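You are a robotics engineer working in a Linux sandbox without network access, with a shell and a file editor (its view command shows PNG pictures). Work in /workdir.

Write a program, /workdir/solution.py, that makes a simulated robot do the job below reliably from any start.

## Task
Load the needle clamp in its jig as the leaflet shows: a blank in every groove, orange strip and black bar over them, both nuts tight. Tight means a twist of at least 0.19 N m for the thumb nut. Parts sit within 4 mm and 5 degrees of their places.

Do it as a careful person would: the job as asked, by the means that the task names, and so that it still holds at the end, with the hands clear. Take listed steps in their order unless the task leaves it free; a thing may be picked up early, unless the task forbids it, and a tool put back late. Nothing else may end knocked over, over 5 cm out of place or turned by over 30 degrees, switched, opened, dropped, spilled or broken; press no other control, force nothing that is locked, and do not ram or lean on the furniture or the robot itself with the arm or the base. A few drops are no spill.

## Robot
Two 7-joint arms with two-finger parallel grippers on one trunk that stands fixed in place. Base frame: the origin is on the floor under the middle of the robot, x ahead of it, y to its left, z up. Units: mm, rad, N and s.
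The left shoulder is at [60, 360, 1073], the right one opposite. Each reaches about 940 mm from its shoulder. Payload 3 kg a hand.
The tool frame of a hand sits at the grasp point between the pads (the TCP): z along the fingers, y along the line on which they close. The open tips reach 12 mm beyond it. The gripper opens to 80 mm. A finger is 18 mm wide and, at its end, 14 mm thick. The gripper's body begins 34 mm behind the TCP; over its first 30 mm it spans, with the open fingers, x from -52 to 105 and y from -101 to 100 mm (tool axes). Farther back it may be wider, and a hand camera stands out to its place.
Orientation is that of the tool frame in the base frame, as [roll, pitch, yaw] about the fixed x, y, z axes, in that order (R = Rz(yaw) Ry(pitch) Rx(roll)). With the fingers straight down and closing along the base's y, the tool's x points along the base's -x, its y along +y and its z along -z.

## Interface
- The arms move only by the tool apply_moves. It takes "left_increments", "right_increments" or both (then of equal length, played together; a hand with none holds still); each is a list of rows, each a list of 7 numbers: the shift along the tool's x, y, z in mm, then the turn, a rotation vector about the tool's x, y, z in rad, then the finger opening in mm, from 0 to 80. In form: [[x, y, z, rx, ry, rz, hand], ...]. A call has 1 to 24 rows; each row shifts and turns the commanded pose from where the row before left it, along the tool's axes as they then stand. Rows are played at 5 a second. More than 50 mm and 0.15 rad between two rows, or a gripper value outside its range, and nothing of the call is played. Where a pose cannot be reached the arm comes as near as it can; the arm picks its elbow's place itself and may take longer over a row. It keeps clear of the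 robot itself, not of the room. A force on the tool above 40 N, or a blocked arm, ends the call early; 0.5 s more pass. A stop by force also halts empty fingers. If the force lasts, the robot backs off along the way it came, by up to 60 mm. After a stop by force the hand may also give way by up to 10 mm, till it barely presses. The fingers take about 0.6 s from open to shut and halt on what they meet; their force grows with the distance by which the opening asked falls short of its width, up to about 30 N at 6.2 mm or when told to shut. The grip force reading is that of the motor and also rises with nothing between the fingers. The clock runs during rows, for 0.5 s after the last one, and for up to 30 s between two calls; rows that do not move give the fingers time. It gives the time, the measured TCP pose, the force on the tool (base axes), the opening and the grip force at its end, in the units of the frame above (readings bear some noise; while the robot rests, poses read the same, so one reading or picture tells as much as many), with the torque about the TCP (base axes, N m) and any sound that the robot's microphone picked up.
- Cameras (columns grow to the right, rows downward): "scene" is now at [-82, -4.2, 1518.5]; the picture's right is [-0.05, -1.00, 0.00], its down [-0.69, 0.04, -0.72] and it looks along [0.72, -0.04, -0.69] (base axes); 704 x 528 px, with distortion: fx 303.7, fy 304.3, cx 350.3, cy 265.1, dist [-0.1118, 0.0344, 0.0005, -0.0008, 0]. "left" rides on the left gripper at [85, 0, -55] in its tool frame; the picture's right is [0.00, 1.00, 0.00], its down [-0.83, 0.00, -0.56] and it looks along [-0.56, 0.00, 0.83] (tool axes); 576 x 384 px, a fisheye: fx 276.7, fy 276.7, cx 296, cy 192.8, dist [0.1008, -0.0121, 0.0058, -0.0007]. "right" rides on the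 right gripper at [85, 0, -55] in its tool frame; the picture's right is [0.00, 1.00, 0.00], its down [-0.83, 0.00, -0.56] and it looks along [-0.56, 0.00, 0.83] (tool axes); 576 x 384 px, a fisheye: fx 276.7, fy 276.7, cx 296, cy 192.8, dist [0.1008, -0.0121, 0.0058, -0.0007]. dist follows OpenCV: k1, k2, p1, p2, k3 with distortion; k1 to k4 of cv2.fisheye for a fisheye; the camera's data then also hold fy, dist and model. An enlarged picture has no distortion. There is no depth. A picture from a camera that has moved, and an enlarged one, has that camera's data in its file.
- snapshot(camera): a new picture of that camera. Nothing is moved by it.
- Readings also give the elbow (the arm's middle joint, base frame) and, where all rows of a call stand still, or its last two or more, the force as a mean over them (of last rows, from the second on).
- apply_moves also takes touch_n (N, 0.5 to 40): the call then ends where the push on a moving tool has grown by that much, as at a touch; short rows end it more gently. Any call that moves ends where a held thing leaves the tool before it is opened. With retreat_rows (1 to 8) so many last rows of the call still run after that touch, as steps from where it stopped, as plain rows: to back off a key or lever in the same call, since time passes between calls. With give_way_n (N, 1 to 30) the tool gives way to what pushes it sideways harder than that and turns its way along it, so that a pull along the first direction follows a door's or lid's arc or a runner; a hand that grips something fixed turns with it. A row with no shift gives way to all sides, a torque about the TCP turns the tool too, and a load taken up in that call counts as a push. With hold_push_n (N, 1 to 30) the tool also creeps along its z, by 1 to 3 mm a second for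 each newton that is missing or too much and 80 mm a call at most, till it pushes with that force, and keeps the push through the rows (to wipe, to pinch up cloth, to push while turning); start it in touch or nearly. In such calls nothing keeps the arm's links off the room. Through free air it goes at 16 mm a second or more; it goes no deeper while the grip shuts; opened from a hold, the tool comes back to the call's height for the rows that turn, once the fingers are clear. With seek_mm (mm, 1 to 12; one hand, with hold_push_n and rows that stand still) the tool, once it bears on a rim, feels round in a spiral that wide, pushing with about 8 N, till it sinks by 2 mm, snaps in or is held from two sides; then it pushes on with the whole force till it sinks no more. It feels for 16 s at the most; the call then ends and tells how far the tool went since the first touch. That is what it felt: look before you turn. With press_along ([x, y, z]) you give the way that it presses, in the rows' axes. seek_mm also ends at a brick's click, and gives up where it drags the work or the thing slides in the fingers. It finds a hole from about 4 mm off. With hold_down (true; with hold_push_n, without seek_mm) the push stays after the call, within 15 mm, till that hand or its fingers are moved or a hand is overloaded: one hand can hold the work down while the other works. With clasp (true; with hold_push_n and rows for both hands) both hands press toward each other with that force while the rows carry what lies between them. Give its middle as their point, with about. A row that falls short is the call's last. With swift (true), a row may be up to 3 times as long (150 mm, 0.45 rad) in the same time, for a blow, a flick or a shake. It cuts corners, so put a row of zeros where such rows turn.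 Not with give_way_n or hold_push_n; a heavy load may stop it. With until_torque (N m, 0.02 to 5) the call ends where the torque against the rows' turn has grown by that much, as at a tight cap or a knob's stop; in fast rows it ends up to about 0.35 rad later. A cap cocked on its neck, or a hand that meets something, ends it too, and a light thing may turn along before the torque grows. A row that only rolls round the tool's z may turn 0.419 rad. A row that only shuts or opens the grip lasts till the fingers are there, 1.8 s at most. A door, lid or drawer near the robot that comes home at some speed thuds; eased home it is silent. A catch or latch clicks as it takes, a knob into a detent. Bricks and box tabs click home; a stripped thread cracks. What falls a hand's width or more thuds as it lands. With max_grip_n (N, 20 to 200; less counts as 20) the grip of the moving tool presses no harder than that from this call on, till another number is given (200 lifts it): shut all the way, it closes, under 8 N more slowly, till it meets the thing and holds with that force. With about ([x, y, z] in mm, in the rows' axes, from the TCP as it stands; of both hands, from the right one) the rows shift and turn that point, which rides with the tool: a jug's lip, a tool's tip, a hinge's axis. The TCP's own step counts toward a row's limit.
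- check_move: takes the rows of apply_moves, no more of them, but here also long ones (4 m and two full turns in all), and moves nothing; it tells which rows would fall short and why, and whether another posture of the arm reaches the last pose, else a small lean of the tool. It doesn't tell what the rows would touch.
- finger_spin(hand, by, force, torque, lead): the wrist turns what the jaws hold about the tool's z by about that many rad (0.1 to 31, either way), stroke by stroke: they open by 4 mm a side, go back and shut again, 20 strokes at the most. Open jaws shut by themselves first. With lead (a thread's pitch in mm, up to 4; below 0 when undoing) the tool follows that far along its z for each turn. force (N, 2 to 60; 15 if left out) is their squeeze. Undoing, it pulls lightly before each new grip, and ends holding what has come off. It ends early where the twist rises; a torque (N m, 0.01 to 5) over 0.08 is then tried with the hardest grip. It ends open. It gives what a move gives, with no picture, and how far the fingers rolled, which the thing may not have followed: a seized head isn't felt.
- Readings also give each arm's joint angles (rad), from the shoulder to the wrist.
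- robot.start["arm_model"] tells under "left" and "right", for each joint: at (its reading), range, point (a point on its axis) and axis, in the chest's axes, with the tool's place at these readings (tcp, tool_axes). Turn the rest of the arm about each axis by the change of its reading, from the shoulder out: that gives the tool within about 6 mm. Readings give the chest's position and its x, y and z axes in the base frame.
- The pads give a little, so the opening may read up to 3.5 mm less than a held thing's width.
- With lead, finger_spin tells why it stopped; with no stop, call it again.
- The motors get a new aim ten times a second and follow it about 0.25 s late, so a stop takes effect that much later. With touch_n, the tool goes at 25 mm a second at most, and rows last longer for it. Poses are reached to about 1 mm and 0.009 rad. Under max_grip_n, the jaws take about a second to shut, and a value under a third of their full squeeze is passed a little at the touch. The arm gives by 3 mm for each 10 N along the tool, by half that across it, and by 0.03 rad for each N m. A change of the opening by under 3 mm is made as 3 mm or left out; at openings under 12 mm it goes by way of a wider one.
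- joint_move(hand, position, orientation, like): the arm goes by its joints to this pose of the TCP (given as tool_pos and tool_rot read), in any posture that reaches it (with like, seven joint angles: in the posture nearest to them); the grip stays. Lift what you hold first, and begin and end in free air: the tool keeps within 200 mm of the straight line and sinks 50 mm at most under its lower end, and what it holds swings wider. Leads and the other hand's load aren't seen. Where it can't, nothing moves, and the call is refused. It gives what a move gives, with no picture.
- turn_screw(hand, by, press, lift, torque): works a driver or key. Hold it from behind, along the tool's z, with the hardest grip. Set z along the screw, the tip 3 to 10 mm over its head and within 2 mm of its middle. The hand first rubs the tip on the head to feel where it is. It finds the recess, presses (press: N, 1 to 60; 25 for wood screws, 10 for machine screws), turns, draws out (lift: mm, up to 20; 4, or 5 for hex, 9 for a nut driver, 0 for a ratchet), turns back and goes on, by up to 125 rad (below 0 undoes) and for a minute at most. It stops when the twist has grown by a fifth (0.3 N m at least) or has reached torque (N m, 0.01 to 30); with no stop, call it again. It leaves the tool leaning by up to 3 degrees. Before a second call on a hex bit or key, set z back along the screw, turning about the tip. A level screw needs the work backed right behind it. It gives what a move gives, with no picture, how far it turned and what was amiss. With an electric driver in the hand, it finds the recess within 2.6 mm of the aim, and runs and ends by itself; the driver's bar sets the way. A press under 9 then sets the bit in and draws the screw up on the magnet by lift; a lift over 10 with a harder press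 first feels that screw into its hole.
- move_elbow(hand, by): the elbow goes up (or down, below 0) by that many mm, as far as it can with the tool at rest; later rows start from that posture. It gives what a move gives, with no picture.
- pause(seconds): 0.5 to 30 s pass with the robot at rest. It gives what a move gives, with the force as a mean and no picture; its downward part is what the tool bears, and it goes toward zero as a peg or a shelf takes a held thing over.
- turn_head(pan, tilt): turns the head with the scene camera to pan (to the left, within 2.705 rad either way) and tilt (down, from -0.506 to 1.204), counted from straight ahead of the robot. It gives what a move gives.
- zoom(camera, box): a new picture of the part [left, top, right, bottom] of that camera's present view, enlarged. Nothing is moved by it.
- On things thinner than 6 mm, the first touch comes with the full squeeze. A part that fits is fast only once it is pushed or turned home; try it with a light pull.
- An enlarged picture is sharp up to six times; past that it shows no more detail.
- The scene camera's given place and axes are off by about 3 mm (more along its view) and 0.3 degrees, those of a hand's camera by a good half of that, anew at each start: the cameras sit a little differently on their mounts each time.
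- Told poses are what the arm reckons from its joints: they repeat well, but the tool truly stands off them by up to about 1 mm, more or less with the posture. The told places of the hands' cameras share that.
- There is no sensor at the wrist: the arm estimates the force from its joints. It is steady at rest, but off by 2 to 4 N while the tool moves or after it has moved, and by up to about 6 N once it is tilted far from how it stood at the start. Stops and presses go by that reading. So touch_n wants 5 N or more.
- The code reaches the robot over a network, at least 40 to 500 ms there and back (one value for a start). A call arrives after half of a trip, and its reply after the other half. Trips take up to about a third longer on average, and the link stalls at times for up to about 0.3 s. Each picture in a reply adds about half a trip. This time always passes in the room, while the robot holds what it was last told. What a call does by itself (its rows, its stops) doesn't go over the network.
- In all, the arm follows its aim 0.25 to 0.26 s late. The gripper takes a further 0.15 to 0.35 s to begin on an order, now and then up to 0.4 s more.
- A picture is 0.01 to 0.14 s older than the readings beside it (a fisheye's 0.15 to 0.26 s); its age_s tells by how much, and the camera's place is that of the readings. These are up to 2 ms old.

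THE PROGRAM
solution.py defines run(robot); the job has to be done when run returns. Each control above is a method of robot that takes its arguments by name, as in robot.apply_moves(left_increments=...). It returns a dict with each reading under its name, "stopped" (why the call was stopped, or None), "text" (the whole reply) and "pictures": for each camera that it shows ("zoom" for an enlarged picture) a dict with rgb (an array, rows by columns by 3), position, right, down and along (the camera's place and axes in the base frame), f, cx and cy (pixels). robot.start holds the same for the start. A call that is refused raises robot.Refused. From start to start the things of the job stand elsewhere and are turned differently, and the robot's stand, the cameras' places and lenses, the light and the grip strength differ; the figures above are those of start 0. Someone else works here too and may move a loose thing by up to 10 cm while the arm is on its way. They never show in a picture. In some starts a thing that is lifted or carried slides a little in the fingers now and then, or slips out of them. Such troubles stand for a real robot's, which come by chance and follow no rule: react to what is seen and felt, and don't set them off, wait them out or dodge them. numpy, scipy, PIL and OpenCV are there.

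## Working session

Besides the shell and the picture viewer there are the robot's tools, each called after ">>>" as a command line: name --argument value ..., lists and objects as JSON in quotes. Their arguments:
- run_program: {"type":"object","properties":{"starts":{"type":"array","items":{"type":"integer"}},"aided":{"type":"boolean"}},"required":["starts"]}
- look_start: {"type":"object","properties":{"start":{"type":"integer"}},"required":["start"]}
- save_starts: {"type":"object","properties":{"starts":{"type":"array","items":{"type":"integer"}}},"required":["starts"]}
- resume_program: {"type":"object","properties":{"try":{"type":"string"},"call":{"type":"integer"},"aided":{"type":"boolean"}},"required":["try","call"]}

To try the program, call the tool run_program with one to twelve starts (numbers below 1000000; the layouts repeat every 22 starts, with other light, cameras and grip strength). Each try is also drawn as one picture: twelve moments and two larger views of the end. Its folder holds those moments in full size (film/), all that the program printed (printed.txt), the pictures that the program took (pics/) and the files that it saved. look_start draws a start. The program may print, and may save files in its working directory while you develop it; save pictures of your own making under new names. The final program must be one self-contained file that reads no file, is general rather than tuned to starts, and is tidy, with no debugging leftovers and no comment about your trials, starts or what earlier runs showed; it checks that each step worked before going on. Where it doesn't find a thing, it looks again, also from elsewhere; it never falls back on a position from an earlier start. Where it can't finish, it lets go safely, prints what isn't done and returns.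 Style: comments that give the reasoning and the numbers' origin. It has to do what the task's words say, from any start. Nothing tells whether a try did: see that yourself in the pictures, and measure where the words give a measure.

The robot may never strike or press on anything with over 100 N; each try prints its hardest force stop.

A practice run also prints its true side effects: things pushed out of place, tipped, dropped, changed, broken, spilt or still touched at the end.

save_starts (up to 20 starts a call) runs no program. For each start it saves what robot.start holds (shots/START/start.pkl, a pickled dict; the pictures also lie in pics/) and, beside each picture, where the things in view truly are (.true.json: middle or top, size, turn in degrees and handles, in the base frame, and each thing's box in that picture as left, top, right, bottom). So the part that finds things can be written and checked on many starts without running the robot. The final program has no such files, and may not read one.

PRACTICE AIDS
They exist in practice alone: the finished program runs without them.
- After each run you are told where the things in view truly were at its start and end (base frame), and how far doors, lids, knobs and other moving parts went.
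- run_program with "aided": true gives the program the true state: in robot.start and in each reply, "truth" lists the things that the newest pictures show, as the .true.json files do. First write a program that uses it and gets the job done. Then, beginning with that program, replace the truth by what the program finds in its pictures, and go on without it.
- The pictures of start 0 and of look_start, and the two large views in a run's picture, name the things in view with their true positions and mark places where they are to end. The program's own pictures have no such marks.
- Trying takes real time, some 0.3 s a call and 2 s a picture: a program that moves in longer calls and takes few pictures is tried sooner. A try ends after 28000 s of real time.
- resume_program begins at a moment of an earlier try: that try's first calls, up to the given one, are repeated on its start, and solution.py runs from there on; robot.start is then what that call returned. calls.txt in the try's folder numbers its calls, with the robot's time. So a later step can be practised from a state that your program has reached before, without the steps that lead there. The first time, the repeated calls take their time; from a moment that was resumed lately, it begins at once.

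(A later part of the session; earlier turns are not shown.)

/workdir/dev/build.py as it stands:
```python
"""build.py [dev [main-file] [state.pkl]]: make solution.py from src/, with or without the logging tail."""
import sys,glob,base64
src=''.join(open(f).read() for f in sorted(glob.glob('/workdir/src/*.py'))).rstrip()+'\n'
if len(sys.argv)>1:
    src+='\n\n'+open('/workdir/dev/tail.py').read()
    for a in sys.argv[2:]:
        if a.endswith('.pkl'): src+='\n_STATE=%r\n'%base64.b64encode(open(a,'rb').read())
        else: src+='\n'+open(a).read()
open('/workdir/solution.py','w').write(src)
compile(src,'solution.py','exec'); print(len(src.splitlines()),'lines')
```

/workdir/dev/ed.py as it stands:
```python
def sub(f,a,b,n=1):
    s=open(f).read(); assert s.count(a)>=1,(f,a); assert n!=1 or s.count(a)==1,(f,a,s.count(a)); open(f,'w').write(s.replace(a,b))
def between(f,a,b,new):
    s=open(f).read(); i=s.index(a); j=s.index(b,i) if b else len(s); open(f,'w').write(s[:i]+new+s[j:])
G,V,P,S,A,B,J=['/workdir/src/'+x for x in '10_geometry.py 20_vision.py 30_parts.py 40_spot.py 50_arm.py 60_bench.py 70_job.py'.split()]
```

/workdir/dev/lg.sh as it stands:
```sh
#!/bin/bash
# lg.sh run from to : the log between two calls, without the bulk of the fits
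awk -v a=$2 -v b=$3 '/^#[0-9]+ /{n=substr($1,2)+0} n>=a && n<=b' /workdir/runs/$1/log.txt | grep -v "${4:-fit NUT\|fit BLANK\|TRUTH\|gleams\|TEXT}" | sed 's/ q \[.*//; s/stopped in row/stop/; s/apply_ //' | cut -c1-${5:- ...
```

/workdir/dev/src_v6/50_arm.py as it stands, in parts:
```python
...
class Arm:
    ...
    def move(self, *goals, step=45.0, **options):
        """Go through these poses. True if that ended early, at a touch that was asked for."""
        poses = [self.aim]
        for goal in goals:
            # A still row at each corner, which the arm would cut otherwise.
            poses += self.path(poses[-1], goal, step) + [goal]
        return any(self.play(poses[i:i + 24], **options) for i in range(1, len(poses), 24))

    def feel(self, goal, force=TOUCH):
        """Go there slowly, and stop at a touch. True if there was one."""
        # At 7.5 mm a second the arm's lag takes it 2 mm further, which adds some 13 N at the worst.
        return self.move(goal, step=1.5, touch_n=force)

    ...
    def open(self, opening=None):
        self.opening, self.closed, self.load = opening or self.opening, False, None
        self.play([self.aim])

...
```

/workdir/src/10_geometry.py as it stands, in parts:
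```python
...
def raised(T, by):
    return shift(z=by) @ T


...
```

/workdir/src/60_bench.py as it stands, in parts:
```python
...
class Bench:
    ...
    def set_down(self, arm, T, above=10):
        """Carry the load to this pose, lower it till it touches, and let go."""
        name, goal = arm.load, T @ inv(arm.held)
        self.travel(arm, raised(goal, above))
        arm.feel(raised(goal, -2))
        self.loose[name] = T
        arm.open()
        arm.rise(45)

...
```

>>> run_program --starts '[97,110,121,133,135,138,140,142]' --aided true

```text
start 97: the program ran to its end; ended at 1790 s after 829 calls; force stops 0; side effects: none; picture: runs/034_start97/film.png
truly, at the start (base frame, mm): grooved clamp jaw middle [648.0, -401.0, 761.0], turned -91.0 degrees; needle blank middle [702.0, 313.0, 762.0], turned -98.0 degrees; needle blank middle [701.0, 295.0, 762.0], turned -98.0 degrees; needle blank middle [699.0, 277.0, 762.0], turned -98.0 degrees; needle blank middle [695.0, 259.0, 762.0], turned -98.0 degrees; needle blank middle [694.0, 241.0, 762.0], turned -98.0 degrees; needle blank middle [692.0, 223.0, 762.0], turned -98.0 degrees; needle blank middle [688.0, 206.0, 762.0], turned -98.0 degrees; needle blank middle [687.0, 188.0, 762.0], turned -98.0 degrees; needle blank middle [685.0, 170.0, 762.0], turned -98.0 degrees; needle blank middle [681.0, 152.0, 762.0], turned -98.0 degrees; pressure strip middle [744.0, -357.0, 763.0], turned -91.0 degrees; clamp bar middle [804.0, -358.0, 765.0], turned -91.0 degrees; thumb nut middle [884.0, -275.0, 746.0], turned -62.0 degrees; thumb nut middle [943.0, -336.0, 746.0], turned -98.0 degrees; blank pallet middle [693.0, 232.0, 752.0], turned -98.0 degrees
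truly, at the end (base frame, mm): grooved clamp jaw middle [816.0, -50.0, 771.0], turned -90.0 degrees; needle blank middle [775.0, -131.0, 764.0], turned -90.0 degrees; needle blank middle [775.0, -113.0, 764.0], turned -90.0 degrees; needle blank middle [775.0, -95.0, 764.0], turned -90.0 degrees; needle blank middle [776.0, -77.0, 764.0], turned -90.0 degrees; needle blank middle [777.0, -59.0, 764.0], turned -90.0 degrees; needle blank middle [775.0, -41.0, 764.0], turned -90.0 degrees; needle blank middle [777.0, -22.0, 764.0], turned -90.0 degrees; needle blank middle [777.0, -5.0, 764.0], turned -91.0 degrees; needle blank middle [777.0, 14.0, 764.0], turned -90.0 degrees; needle blank middle [778.0, 32.0, 764.0], turned -90.0 degrees; pressure strip middle [807.0, -50.0, 768.0], turned -91.0 degrees; clamp bar middle [807.0, -49.0, 776.0], turned -90.0 degrees; thumb nut middle [807.0, -160.0, 787.0], turned -86.0 degrees; thumb nut middle [807.0, 60.0, 787.0], turned -127.0 degrees; blank pallet middle [693.0, 233.0, 752.0], turned -98.0 degrees
#0 drops {'bar': (0, 0.55), 'nut': (0, 0.31)}
#41 dropped nut 0 near [ 820. -219.  818.]
#42 Mishap: the nut 0 slipped out of the right hand.
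#260 dropped bar near [ 806. -124.  817.]
#261 Mishap: the bar slipped out of the right hand.
#829 The clamp is loaded. The nuts took 0.21 and 0.21 N m.

start 110: the program ran to its end; ended at 1347 s after 511 calls; force stops 0; side effects: none; picture: runs/034_start110/film.png
truly, at the start (base frame, mm): grooved clamp jaw middle [639.0, -316.0, 761.0], turned -78.0 degrees; needle blank middle [709.0, 307.0, 762.0], turned -90.0 degrees; needle blank middle [710.0, 289.0, 762.0], turned -90.0 degrees; needle blank middle [711.0, 271.0, 762.0], turned -90.0 degrees; needle blank middle [708.0, 253.0, 762.0], turned -90.0 degrees; needle blank middle [709.0, 235.0, 762.0], turned -90.0 degrees; needle blank middle [710.0, 217.0, 762.0], turned -90.0 degrees; needle blank middle [708.0, 199.0, 762.0], turned -90.0 degrees; needle blank middle [709.0, 181.0, 762.0], turned -90.0 degrees; needle blank middle [710.0, 163.0, 762.0], turned -90.0 degrees; needle blank middle [708.0, 145.0, 762.0], turned -90.0 degrees; pressure strip middle [748.0, -381.0, 763.0], turned -95.0 degrees; clamp bar middle [807.0, -386.0, 765.0], turned -95.0 degrees; thumb nut middle [877.0, -288.0, 746.0], turned -110.0 degrees; thumb nut middle [899.0, -339.0, 746.0], turned -83.0 degrees; blank pallet middle [709.0, 226.0, 752.0], turned -90.0 degrees
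truly, at the end (base frame, mm): grooved clamp jaw middle [816.0, -50.0, 771.0], turned -90.0 degrees; needle blank middle [775.0, -131.0, 764.0], turned -90.0 degrees; needle blank middle [776.0, -113.0, 764.0], turned -90.0 degrees; needle blank middle [776.0, -95.0, 764.0], turned 90.0 degrees; needle blank middle [777.0, -76.0, 764.0], turned -90.0 degrees; needle blank middle [775.0, -59.0, 764.0], turned -90.0 degrees; needle blank middle [775.0, -41.0, 764.0], turned -90.0 degrees; needle blank middle [775.0, -23.0, 764.0], turned -90.0 degrees; needle blank middle [777.0, -5.0, 764.0], turned -90.0 degrees; needle blank middle [777.0, 13.0, 764.0], turned -90.0 degrees; needle blank middle [776.0, 31.0, 764.0], turned -90.0 degrees; pressure strip middle [808.0, -50.0, 768.0], turned -90.0 degrees; clamp bar middle [807.0, -50.0, 776.0], turned -90.0 degrees; thumb nut middle [807.0, -160.0, 787.0], turned -142.0 degrees; thumb nut middle [807.0, 60.0, 787.0], turned -115.0 degrees; blank pallet middle [709.0, 227.0, 752.0], turned -90.0 degrees
#0 drops {'jaw': (0, 0.76), 'nut': (1, 0.26)}
#48 dropped nut 1 near [ 863. -310.  818.]
#49 Mishap: the nut 1 slipped out of the right hand.
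#77 dropped jaw near [817. -49. 819.]
#78 Mishap: it stuck.
#85 Mishap: the jaw is not where it was.
#297 Mishap: the bar is not where it was.
#511 The clamp is loaded. The nuts took 0.43 and 0.37 N m.

start 121: the program ran to its end; ended at 1066 s after 406 calls; force stops 1, the hardest at 40 N; side effects: none; picture: runs/034_start121/film.png
truly, at the start (base frame, mm): grooved clamp jaw middle [616.0, -376.0, 761.0], turned -85.0 degrees; needle blank middle [767.0, 324.0, 762.0], turned -98.0 degrees; needle blank middle [765.0, 306.0, 762.0], turned -98.0 degrees; needle blank middle [764.0, 288.0, 762.0], turned -98.0 degrees; needle blank middle [760.0, 270.0, 762.0], turned -98.0 degrees; needle blank middle [758.0, 252.0, 762.0], turned -98.0 degrees; needle blank middle [757.0, 234.0, 762.0], turned -98.0 degrees; needle blank middle [752.0, 217.0, 762.0], turned -98.0 degrees; needle blank middle [751.0, 199.0, 762.0], turned -98.0 degrees; needle blank middle [750.0, 181.0, 762.0], turned -98.0 degrees; needle blank middle [745.0, 163.0, 762.0], turned -98.0 degrees; pressure strip middle [733.0, -400.0, 763.0], turned -75.0 degrees; clamp bar middle [791.0, -384.0, 765.0], turned -75.0 degrees; thumb nut middle [902.0, -191.0, 746.0], turned -116.0 degrees; thumb nut middle [876.0, -321.0, 746.0], turned -79.0 degrees; blank pallet middle [757.0, 243.0, 752.0], turned -98.0 degrees
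truly, at the end (base frame, mm): grooved clamp jaw middle [816.0, -50.0, 771.0], turned -90.0 degrees; needle blank middle [776.0, -131.0, 764.0], turned -90.0 degrees; needle blank middle [777.0, -113.0, 764.0], turned -90.0 degrees; needle blank middle [777.0, -94.0, 764.0], turned -90.0 degrees; needle blank middle [777.0, -77.0, 764.0], turned -90.0 degrees; needle blank middle [776.0, -59.0, 764.0], turned -90.0 degrees; needle blank middle [776.0, -41.0, 764.0], turned -90.0 degrees; needle blank middle [775.0, -23.0, 764.0], turned -90.0 degrees; needle blank middle [777.0, -5.0, 764.0], turned -90.0 degrees; needle blank middle [777.0, 13.0, 764.0], turned -90.0 degrees; needle blank middle [776.0, 31.0, 764.0], turned -90.0 degrees; pressure strip middle [808.0, -50.0, 768.0], turned -90.0 degrees; clamp bar middle [807.0, -50.0, 776.0], turned -90.0 degrees; thumb nut middle [807.0, -160.0, 787.0], turned -142.0 degrees; thumb nut middle [807.0, 60.0, 787.0], turned -101.0 degrees; strip rest middle [762.0, -392.0, 750.0], turned -75.0 degrees
#0 drops {'nut': (1, 0.82)}
#39 right stopped in row 1 (right hand): the force on the tool passed its limit at 40 N (the readings are from after the stop); the commanded pose is now the me
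#39 Mishap: the right hand didn't get where it was sent (stopped in row 1 (right hand): the force on the tool passed its limit at 40 N (the readings are from after the stop); the commanded pose is now the measured one).
#46 dropped nut 1 near [ 588. -114.  792.]
#47 Mishap: the nut 1 slipped out of the right hand.
#406 The clamp is loaded. The nuts took 0.30 and 0.50 N m.

start 133: the program ran to its end; ended at 1148 s after 432 calls; force stops 0; side effects: none; picture: runs/034_start133/film.png
truly, at the start (base frame, mm): grooved clamp jaw middle [623.0, -386.0, 761.0], turned -93.0 degrees; needle blank middle [672.0, 339.0, 762.0], turned -64.0 degrees; needle blank middle [681.0, 323.0, 762.0], turned -64.0 degrees; needle blank middle [690.0, 307.0, 762.0], turned -64.0 degrees; needle blank middle [696.0, 290.0, 762.0], turned -64.0 degrees; needle blank middle [705.0, 275.0, 762.0], turned -64.0 degrees; needle blank middle [714.0, 259.0, 762.0], turned -64.0 degrees; needle blank middle [720.0, 242.0, 762.0], turned -64.0 degrees; needle blank middle [729.0, 226.0, 762.0], turned -64.0 degrees; needle blank middle [738.0, 211.0, 762.0], turned -64.0 degrees; needle blank middle [744.0, 194.0, 762.0], turned -64.0 degrees; pressure strip middle [718.0, -319.0, 763.0], turned -85.0 degrees; clamp bar middle [778.0, -314.0, 765.0], turned -85.0 degrees; thumb nut middle [851.0, -274.0, 746.0], turned -97.0 degrees; thumb nut middle [907.0, -269.0, 746.0], turned -80.0 degrees; blank pallet middle [709.0, 267.0, 752.0], turned -64.0 degrees
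truly, at the end (base frame, mm): grooved clamp jaw middle [817.0, -50.0, 771.0], turned -90.0 degrees; needle blank middle [777.0, -131.0, 764.0], turned 90.0 degrees; needle blank middle [778.0, -113.0, 764.0], turned 90.0 degrees; needle blank middle [776.0, -95.0, 764.0], turned 90.0 degrees; needle blank middle [778.0, -77.0, 764.0], turned -90.0 degrees; needle blank middle [777.0, -59.0, 764.0], turned -90.0 degrees; needle blank middle [777.0, -41.0, 764.0], turned -90.0 degrees; needle blank middle [778.0, -23.0, 764.0], turned 90.0 degrees; needle blank middle [777.0, -5.0, 764.0], turned -90.0 degrees; needle blank middle [777.0, 13.0, 764.0], turned -90.0 degrees; needle blank middle [778.0, 31.0, 764.0], turned -90.0 degrees; pressure strip middle [807.0, -50.0, 768.0], turned -90.0 degrees; clamp bar middle [807.0, -50.0, 776.0], turned -90.0 degrees; thumb nut middle [808.0, -160.0, 787.0], turned -126.0 degrees; thumb nut middle [808.0, 60.0, 787.0], turned -107.0 degrees; blank pallet middle [709.0, 267.0, 752.0], turned -64.0 degrees
#0 drops {'nut': (1, 0.28)}
#50 dropped nut 1 near [ 824. -228.  818.]
#51 Mishap: the nut 1 slipped out of the right hand.
#432 The clamp is loaded. The nuts took 0.32 and 0.40 N m.

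start 135: the program ran to its end; ended at 1109 s after 443 calls; force stops 0; side effects: none; picture: runs/034_start135/film.png
truly, at the start (base frame, mm): grooved clamp jaw middle [599.0, -357.0, 761.0], turned -82.0 degrees; needle blank middle [632.0, 301.0, 762.0], turned -58.0 degrees; needle blank middle [643.0, 286.0, 762.0], turned -58.0 degrees; needle blank middle [653.0, 271.0, 762.0], turned -58.0 degrees; needle blank middle [661.0, 255.0, 762.0], turned -58.0 degrees; needle blank middle [672.0, 240.0, 762.0], turned -58.0 degrees; needle blank middle [682.0, 226.0, 762.0], turned -58.0 degrees; needle blank middle [690.0, 209.0, 762.0], turned -58.0 degrees; needle blank middle [700.0, 195.0, 762.0], turned -58.0 degrees; needle blank middle [711.0, 180.0, 762.0], turned -58.0 degrees; needle blank middle [719.0, 164.0, 762.0], turned -58.0 degrees; pressure strip middle [723.0, -358.0, 763.0], turned -92.0 degrees; clamp bar middle [783.0, -360.0, 765.0], turned -92.0 degrees; thumb nut middle [845.0, -298.0, 746.0], turned -90.0 degrees; thumb nut middle [892.0, -275.0, 746.0], turned -82.0 degrees; blank pallet middle [676.0, 233.0, 752.0], turned -58.0 degrees
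truly, at the end (base frame, mm): grooved clamp jaw middle [816.0, -50.0, 771.0], turned -90.0 degrees; needle blank middle [777.0, -131.0, 764.0], turned -90.0 degrees; needle blank middle [776.0, -113.0, 764.0], turned -90.0 degrees; needle blank middle [776.0, -96.0, 764.0], turned -90.0 degrees; needle blank middle [777.0, -77.0, 764.0], turned -90.0 degrees; needle blank middle [775.0, -59.0, 764.0], turned -90.0 degrees; needle blank middle [776.0, -41.0, 764.0], turned -90.0 degrees; needle blank middle [775.0, -24.0, 764.0], turned -90.0 degrees; needle blank middle [778.0, -6.0, 764.0], turned -90.0 degrees; needle blank middle [776.0, 12.0, 764.0], turned -90.0 degrees; needle blank middle [777.0, 31.0, 764.0], turned -90.0 degrees; pressure strip middle [807.0, -51.0, 768.0], turned -90.0 degrees; clamp bar middle [807.0, -50.0, 776.0], turned -90.0 degrees; thumb nut middle [807.0, 60.0, 787.0], turned -113.0 degrees; thumb nut middle [807.0, -160.0, 787.0], turned -106.0 degrees; blank pallet middle [676.0, 233.0, 752.0], turned -58.0 degrees
#0 drops {'nut': (1, 0.26)}
#50 dropped nut 1 near [ 806. -272.  819.]
#51 Mishap: the nut 1 slipped out of the right hand.
#294 Mishap: the nut 1 is not where it was.
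#443 The clamp is loaded. The nuts took 0.39 and 0.32 N m.

start 138: the program ran to its end; ended at 1443 s after 589 calls; force stops 0; side effects: none; picture: runs/034_start138/film.png
truly, at the start (base frame, mm): grooved clamp jaw middle [654.0, -393.0, 761.0], turned -86.0 degrees; needle blank middle [800.0, 351.0, 762.0], turned -107.0 degrees; needle blank middle [796.0, 334.0, 762.0], turned -107.0 degrees; needle blank middle [792.0, 316.0, 762.0], turned -107.0 degrees; needle blank middle [785.0, 299.0, 762.0], turned -107.0 degrees; needle blank middle [781.0, 282.0, 762.0], turned -107.0 degrees; needle blank middle [776.0, 264.0, 762.0], turned -107.0 degrees; needle blank middle [769.0, 248.0, 762.0], turned -107.0 degrees; needle blank middle [765.0, 230.0, 762.0], turned -107.0 degrees; needle blank middle [761.0, 213.0, 762.0], turned -107.0 degrees; needle blank middle [754.0, 196.0, 762.0], turned -107.0 degrees; pressure strip middle [756.0, -337.0, 763.0], turned -91.0 degrees; clamp bar middle [815.0, -338.0, 765.0], turned -91.0 degrees; thumb nut middle [936.0, -271.0, 746.0], turned -96.0 degrees; thumb nut middle [910.0, -333.0, 746.0], turned -93.0 degrees; blank pallet middle [778.0, 273.0, 752.0], turned -107.0 degrees
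truly, at the end (base frame, mm): grooved clamp jaw middle [816.0, -50.0, 771.0], turned -90.0 degrees; needle blank middle [776.0, -131.0, 764.0], turned -90.0 degrees; needle blank middle [777.0, -112.0, 764.0], turned -90.0 degrees; needle blank middle [777.0, -95.0, 764.0], turned -90.0 degrees; needle blank middle [776.0, -77.0, 764.0], turned -90.0 degrees; needle blank middle [776.0, -59.0, 764.0], turned -90.0 degrees; needle blank middle [776.0, -41.0, 764.0], turned -90.0 degrees; needle blank middle [775.0, -23.0, 764.0], turned -90.0 degrees; needle blank middle [776.0, -5.0, 764.0], turned -90.0 degrees; needle blank middle [776.0, 13.0, 764.0], turned -90.0 degrees; needle blank middle [775.0, 31.0, 764.0], turned -90.0 degrees; pressure strip middle [807.0, -50.0, 768.0], turned -90.0 degrees; clamp bar middle [807.0, -49.0, 776.0], turned -90.0 degrees; thumb nut middle [807.0, -160.0, 787.0], turned -123.0 degrees; thumb nut middle [807.0, 60.0, 787.0], turned -119.0 degrees; blank pallet middle [778.0, 274.0, 752.0], turned -107.0 degrees
#0 drops {'nut': (0, 0.67)}
#41 dropped nut 0 near [666. -75. 819.]
#42 Mishap: the nut 0 slipped out of the right hand.
#589 The clamp is loaded. The nuts took 0.23 and 0.26 N m.

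start 140: the program ran to its end; ended at 1482 s after 485 calls; force stops 0; side effects: none; picture: runs/034_start140/film.png
truly, at the start (base frame, mm): grooved clamp jaw middle [635.0, -288.0, 761.0], turned -76.0 degrees; needle blank middle [678.0, 317.0, 762.0], turned -94.0 degrees; needle blank middle [677.0, 299.0, 762.0], turned -94.0 degrees; needle blank middle [677.0, 281.0, 762.0], turned -94.0 degrees; needle blank middle [674.0, 263.0, 762.0], turned -94.0 degrees; needle blank middle [674.0, 245.0, 762.0], turned -94.0 degrees; needle blank middle [674.0, 227.0, 762.0], turned -94.0 degrees; needle blank middle [671.0, 209.0, 762.0], turned -94.0 degrees; needle blank middle [670.0, 191.0, 762.0], turned -94.0 degrees; needle blank middle [670.0, 173.0, 762.0], turned -94.0 degrees; needle blank middle [667.0, 155.0, 762.0], turned -94.0 degrees; pressure strip middle [739.0, -352.0, 763.0], turned -89.0 degrees; clamp bar middle [799.0, -351.0, 765.0], turned -89.0 degrees; thumb nut middle [865.0, -262.0, 746.0], turned -75.0 degrees; thumb nut middle [880.0, -356.0, 746.0], turned -97.0 degrees; blank pallet middle [673.0, 236.0, 752.0], turned -94.0 degrees
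truly, at the end (base frame, mm): grooved clamp jaw middle [816.0, -50.0, 771.0], turned -90.0 degrees; needle blank middle [777.0, -131.0, 764.0], turned -90.0 degrees; needle blank middle [776.0, -113.0, 764.0], turned -90.0 degrees; needle blank middle [777.0, -95.0, 764.0], turned -90.0 degrees; needle blank middle [778.0, -77.0, 764.0], turned -90.0 degrees; needle blank middle [777.0, -59.0, 764.0], turned -90.0 degrees; needle blank middle [778.0, -41.0, 764.0], turned -90.0 degrees; needle blank middle [776.0, -23.0, 764.0], turned -90.0 degrees; needle blank middle [778.0, -5.0, 764.0], turned -90.0 degrees; needle blank middle [776.0, 13.0, 764.0], turned -90.0 degrees; needle blank middle [776.0, 31.0, 764.0], turned -90.0 degrees; pressure strip middle [808.0, -50.0, 768.0], turned -90.0 degrees; clamp bar middle [808.0, -49.0, 776.0], turned -90.0 degrees; thumb nut middle [807.0, -160.0, 787.0], turned -98.0 degrees; thumb nut middle [807.0, 60.0, 787.0], turned -146.0 degrees; blank pallet middle [673.0, 236.0, 752.0], turned -94.0 degrees
#0 drops {'nut': (1, 0.67)}
#54 dropped nut 1 near [635.  16. 819.]
#55 Mishap: the nut 1 slipped out of the right hand.
#270 Mishap: there is no room to take the nut 0.
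#289 Mishap: the nut 0 is not where it was.
#485 The clamp is loaded. The nuts took 0.28 and 0.21 N m.

start 142: the program ran to its end; ended at 1279 s after 458 calls; force stops 0; side effects: none; picture: runs/034_start142/film.png
truly, at the start (base frame, mm): grooved clamp jaw middle [635.0, -396.0, 761.0], turned -106.0 degrees; needle blank middle [811.0, 368.0, 762.0], turned -112.0 degrees; needle blank middle [805.0, 351.0, 762.0], turned -112.0 degrees; needle blank middle [799.0, 334.0, 762.0], turned -112.0 degrees; needle blank middle [790.0, 318.0, 762.0], turned -112.0 degrees; needle blank middle [784.0, 301.0, 762.0], turned -112.0 degrees; needle blank middle [778.0, 284.0, 762.0], turned -112.0 degrees; needle blank middle [770.0, 268.0, 762.0], turned -112.0 degrees; needle blank middle [764.0, 251.0, 762.0], turned -112.0 degrees; needle blank middle [758.0, 234.0, 762.0], turned -112.0 degrees; needle blank middle [749.0, 218.0, 762.0], turned -112.0 degrees; pressure strip middle [742.0, -381.0, 763.0], turned -90.0 degrees; clamp bar middle [802.0, -381.0, 765.0], turned -90.0 degrees; thumb nut middle [870.0, -276.0, 746.0], turned -95.0 degrees; thumb nut middle [881.0, -348.0, 746.0], turned -75.0 degrees; strip rest middle [772.0, -381.0, 750.0], turned -90.0 degrees
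truly, at the end (base frame, mm): grooved clamp jaw middle [816.0, -50.0, 771.0], turned -90.0 degrees; needle blank middle [777.0, -131.0, 764.0], turned -90.0 degrees; needle blank middle [777.0, -113.0, 764.0], turned -90.0 degrees; needle blank middle [778.0, -95.0, 764.0], turned -90.0 degrees; needle blank middle [777.0, -77.0, 764.0], turned -90.0 degrees; needle blank middle [776.0, -59.0, 764.0], turned -90.0 degrees; needle blank middle [777.0, -41.0, 764.0], turned -90.0 degrees; needle blank middle [778.0, -22.0, 764.0], turned -90.0 degrees; needle blank middle [778.0, -5.0, 764.0], turned -90.0 degrees; needle blank middle [777.0, 13.0, 764.0], turned -90.0 degrees; needle blank middle [778.0, 31.0, 764.0], turned -90.0 degrees; pressure strip middle [808.0, -49.0, 768.0], turned -90.0 degrees; clamp bar middle [808.0, -49.0, 776.0], turned -90.0 degrees; thumb nut middle [807.0, -160.0, 787.0], turned -130.0 degrees; thumb nut middle [807.0, 60.0, 787.0], turned -101.0 degrees; strip rest middle [772.0, -381.0, 750.0], turned -90.0 degrees
#0 drops {'nut': (0, 0.18)}
#37 dropped nut 0 near [ 867. -276.  819.]
#38 Mishap: the nut 0 slipped out of the right hand.
#458 The clamp is loaded. The nuts took 0.25 and 0.34 N m.
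```

```bash
cd /workdir; dev/lg.sh 034_start121 28 44 "fit BLANK\|gleams\|TEXT" 190 | head -50; grep -n "find_in ('nut" runs/034_start121/log.txt | head -5
```

```text
#30 t77 r rows24  -> [ 500.4 -259.4  920.4] w37.7 g0 F[ 0.2 -1.2  1.8] 
#31 t82 r rows20  -> [ 903.1 -189.2  800.4] w37.7 g0 F[-0.2  1.6  1.9] 
   fit NUT [32] [ 901.63 -190.88  740.22] [ 0.04 -0.02 -0.  ] q0.86 moved [0.06 0.56 0.  ] 186:0.85
   fit NUT [32] [ 900.59 -190.81  753.23] [179.42   0.05   0.75] q0.52 moved [ 0.03 -1.63 -0.  ] 263:0.52
#33 t84 r rows2  -> [ 898.3 -190.3  780.3] w37.7 g0 F[ 0.6 -0.8  2.7] 
#34 t88 r rows17 {'touch_n': 7.0} -> [ 898.6 -190.8  756.4] w37.7 g0 F[-0.6  0.1  1.2] 
#35 t89 r rows1  -> [ 898.6 -190.8  756.4] w25.2 g30 F[-0.6  0.2  1.1] 
#36 t90 r rows5  -> [ 899.2 -190.9  767.7] w25.2 g30 F[-0.1 -0.2  1.4] 
#37 t94 r rows14  -> [634.2 -48.3 767.3] w25.2 g30 F[ 0.2 -1.   0.4] 
#38 t96 r rows10 {'touch_n': 7.0} -> [634.7 -48.1 756.3] w25.2 g30 F[ 0.9 -1.   5.1] 
#39 t98 r rows1  -> [633.9 -47.9 755. ] w38.2 g0 F[-0.2  0.4  3.3] stop 1 (right hand): the force on the tool passed its limit at 40 N (the readings are from after the stop); the commanded p
!! right stop 1 (right hand): the force on the tool passed its limit at 40 N (the readings are from after the stop); the commanded pose is now the me
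!! Mishap: the right hand didn't get where it was sent (stop 1 (right hand): the force on the tool passed its limit at 40 N (the readings are from after the stop); the commanded pose is now 
== checkpoint fetch_nut_nut0 call 39 real 235 s
== checkpoint fetch_nut_nut1 call 39 real 235 s
#40 t102 r rows15  -> [ 878.  -320.7  801.7] w38.2 g0 F[-0.6  0.5  0.9] 
   fit NUT [41] [ 876.05 -320.77  740.22] [ 0.    0.03 -0.  ] q0.87 moved [-0.02 -0.17  0.  ] 186:0.88
   fit NUT [41] [ 874.94 -320.8   753.22] [-179.96   -0.01   -0.93] q0.52 moved [-0.13 -0.8  -0.  ] 261:0.50
#42 t103 r rows2  -> [ 873.4 -320.9  779.8] w38.2 g0 F[-0.4 -2.7  1.7] 
#43 t107 r rows17 {'touch_n': 7.0} -> [ 872.7 -320.7  755.7] w38.2 g0 F[-1.4  0.3  3.8] 
#44 t108 r rows1  -> [ 872.7 -320.7  755.6] w24.7 g30 F[-1.4  0.2  3.8] 
48:   find_in ('nut 0', 15, True, '[ 906.56 -189.44  740.22] [0. 0. 0.]')
51:   find_in ('nut 1', 15, True, '[ 880.07 -320.6   740.22] [0. 0. 0.]')
132:   find_in ('nut 1', 50, True, '[ 606.19 -109.83  740.12] [0. 0. 0.]')
164:   find_in ('nut 0', 50, True, '[638.39 -47.59 740.12] [0. 0. 0.]')
```

```bash
cd /workdir; for r in 135:292:296 140:266:271 140:287:290 110:295:298; do IFS=: read s a b <<< $r; echo "== $r"; dev/lg.sh 034_start$s $a $b "fit BLANK\|gleams\|TEXT\|TRUTH" 150 | awk '/fit NUT/{c++; if(c>3) next} {print}' | head -12; done; for s in 135 140; do grep "find_in ('nut" runs/034_start$s/log.txt | cut -c1-120; done; grep "find_in ('bar" runs/034_start110/log.txt | cut -c1-120
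```

```text
== 135:292:296
#292 t760 r rows11  -> [ 500.3 -328.9 1038.2] w38.8 g0 F[0.4 2.  0. ] 
#293 t764 l rows15  -> [ 591.  -113.7  800.6] w38.2 g0 F[0.3 0.9 0.5] 
   fit NUT [294] [ 583.27 -123.51  739.51] [ 0.  0. -0.] q0.00 moved [0. 0. 0.] 187:0.00
   fit NUT [294] [ 583.27 -107.51  752.51] [180.   0.  -0.] q0.00 moved [0. 0. 0.] 260:0.00
!! Mishap: the nut 1 is not where it was.
== checkpoint run_down_nut1 call 294 real 1113 s
== checkpoint fetch_nut_nut1 call 294 real 1113 s
#295 t768 l rows15  -> [ 499.5  330.3 1039.6] w38.2 g0 F[ 2.1  1.  -0.7] 
#296 t774 r rows24  -> [ 503.4 -122.8  860.7] w80.1 g0 F[-0.1  0.5 -1.1] 
== 140:266:271
#266 t678 r rows1  -> [808.  -33.4 788.9] w38.6 g0 F[-1.3 -0.6 -0.9] 
#267 t680 r rows3  -> [807.4 -33.  858.5] w38.6 g0 F[-0.3  1.4 -0.8] 
#268 t685 r rows24  -> [700.1 -41.3 856.9] w79.9 g0 F[ 0.6  0.6 -1.1] 
#269 t690 r rows22  -> [719.7 -49.1 854.9] w79.9 g0 F[ 0.5 -0.7 -0.3] 
   fit shape [270] [816.87 -49.34 750.2 ] [ 0.05 -0.19  0.01] q0.85 moved [-0.03  0.22 -0.65] 141:0.97 1896:0.83 138:0.94
   fit BAR [270] [807.88 -48.61 771.37] [-0.01 -0.07  0.06] q0.76 moved [ 0.59 -0.92  0.  ] 386:0.75
== checkpoint fetch_nut_nut0 call 270 real 955 s
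!! Mishap: there is no room to take the nut 0.
== checkpoint fetch_nut_nut0 call 270 real 961 s
#271 t699 r rows5  -> [554.7 -54.1 854.7] w79.9 g0 F[ 1.3  0.3 -0.7] 
   fit NUT [273] [642.98 -53.08 740.26] [0. 0. 0.] q0.30 moved [0.01 0.4  0.16] 186:0.30
   fit NUT [273] [643.02 -52.99 740.25] [0. 0. 0.] q0.31 moved [0.01 0.09 0.15] 186:0.30
== 140:287:290
#288 t766 r rows20  -> [637.6 -37.4 800.3] w31.2 g0 F[-0.1 -1.2 -1. ] 
   fit NUT [289] [645.02 -54.8  756.  ] [-79.18  62.3   79.18] q0.00 moved [0. 0. 0.] 233:0.00
   fit NUT [289] [629.81 -56.11 740.1 ] [0. 0. 0.] q0.00 moved [0. 0. 0.] 178:0.00
   fit NUT [289] [627.81 -58.11 740.1 ] [0. 0. 0.] q0.00 moved [0. 0. 0.] 165:0.00
!! Mishap: the nut 0 is not where it was.
== checkpoint fetch_nut_nut0 call 289 real 1065 s
#290 t774 r rows18  -> [552.9 -53.9 854.2] w79.9 g0 F[ 2.5  0.5 -1.7] 
   find_in ('nut 0', 291, True, '[663.82 -47.52 753.  ] [-80.26  61.46  80.26]')
   find_in ('nut 1', 291, True, '[ 637.51 -115.02  740.1 ] [0. 0. 0.]')
== 110:295:298
#295 t668 r rows24  -> [ 742.3 -285.3  865. ] w39.0 g0 F[0.8 1.7 0.2] 
#296 t669 r rows4  -> [ 807.6 -385.9  868.4] w39.0 g0 F[1.3 0.6 1.5] 
   fit BAR [297] [ 814.94 -378.93  758.02] [ 0.   -0.   -0.49] q0.10 moved [-0.54 -0.67  0.04] 40:0.07 332:0.14 47:0.00
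!! Mishap: the bar is not where it was.
== checkpoint install_bar call 297 real 922 s
#298 t675 r rows24  -> [ 699.5 -218.8  861.1] w80.0 g0 F[ 1.2 -0.9 -1. ] 
   find_in ('nut 0', 15, True, '[ 891.54 -274.21  739.92] [0. 0. 0.]')
   find_in ('nut 1', 15, True, '[ 844.47 -297.58  739.92] [0. 0. 0.]')
   find_in ('nut 1', 54, False, '')
   find_in ('nut 1', 58, True, '[ 912.28 -296.37  739.82] [0. 0. 0.]')
   find_in ('nut 1', 298, True, '[634.76 -82.22 739.41] [0. 0. 0.]')
   find_in ('nut 1', 302, True, '[634.2  -82.46 739.41] [0. 0. 0.]')
   find_in ('nut 0', 15, True, '[ 882.04 -355.39  739.77] [0. 0. 0.]')
   find_in ('nut 1', 15, True, '[ 866.68 -261.75  739.77] [0. 0. 0.]')
   find_in ('nut 1', 62, True, '[613.   -48.06 750.16] [  1.57   4.99 -34.91]')
   find_in ('nut 1', 71, True, '[613.86 -52.97 740.97] [-2.48  5.63 47.43]')
   find_in ('nut 0', 71, True, '[641.98 -53.99 752.58] [-78.92  62.5   78.92]')
   find_in ('nut 0', 272, True, '[641.64 -53.56 753.  ] [-79.18  62.3   79.18]')
   find_in ('nut 1', 272, True, '[614.64 -51.86 740.1 ] [0. 0. 0.]')
   find_in ('nut 0', 291, True, '[663.82 -47.52 753.  ] [-80.26  61.46  80.26]')
   find_in ('nut 1', 291, True, '[ 637.51 -115.02  740.1 ] [0. 0. 0.]')
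   find_in ('bar', 15, True, '[ 808.95 -386.95  759.42] [ 0.    0.   -4.45]')
   find_in ('bar', 15, True, '[ 809.38 -386.8   759.34] [ 0.    0.   -4.55]')
   find_in ('bar', 56, True, '[ 807.87 -385.68  759.34] [ 0.    0.   -4.56]')
   find_in ('bar', 303, True, '[ 804.43 -413.69  759.82] [0.   0.   7.17]')
```

```bash
cd /workdir; python - <<'E'
exec(open('dev/ed.py').read())
sub(B,'''        arm.feel(raised(goal, -2))
        self.loose[name] = T
''','''        arm.feel(raised(goal, -2))
        arm.move(raised(arm.pose, 0.6))  # still pressing, the tips would spring onto the table as they open
        self.loose[name] = T
''')
E
python dev/build.py dev
```

```text
2013 lines
```

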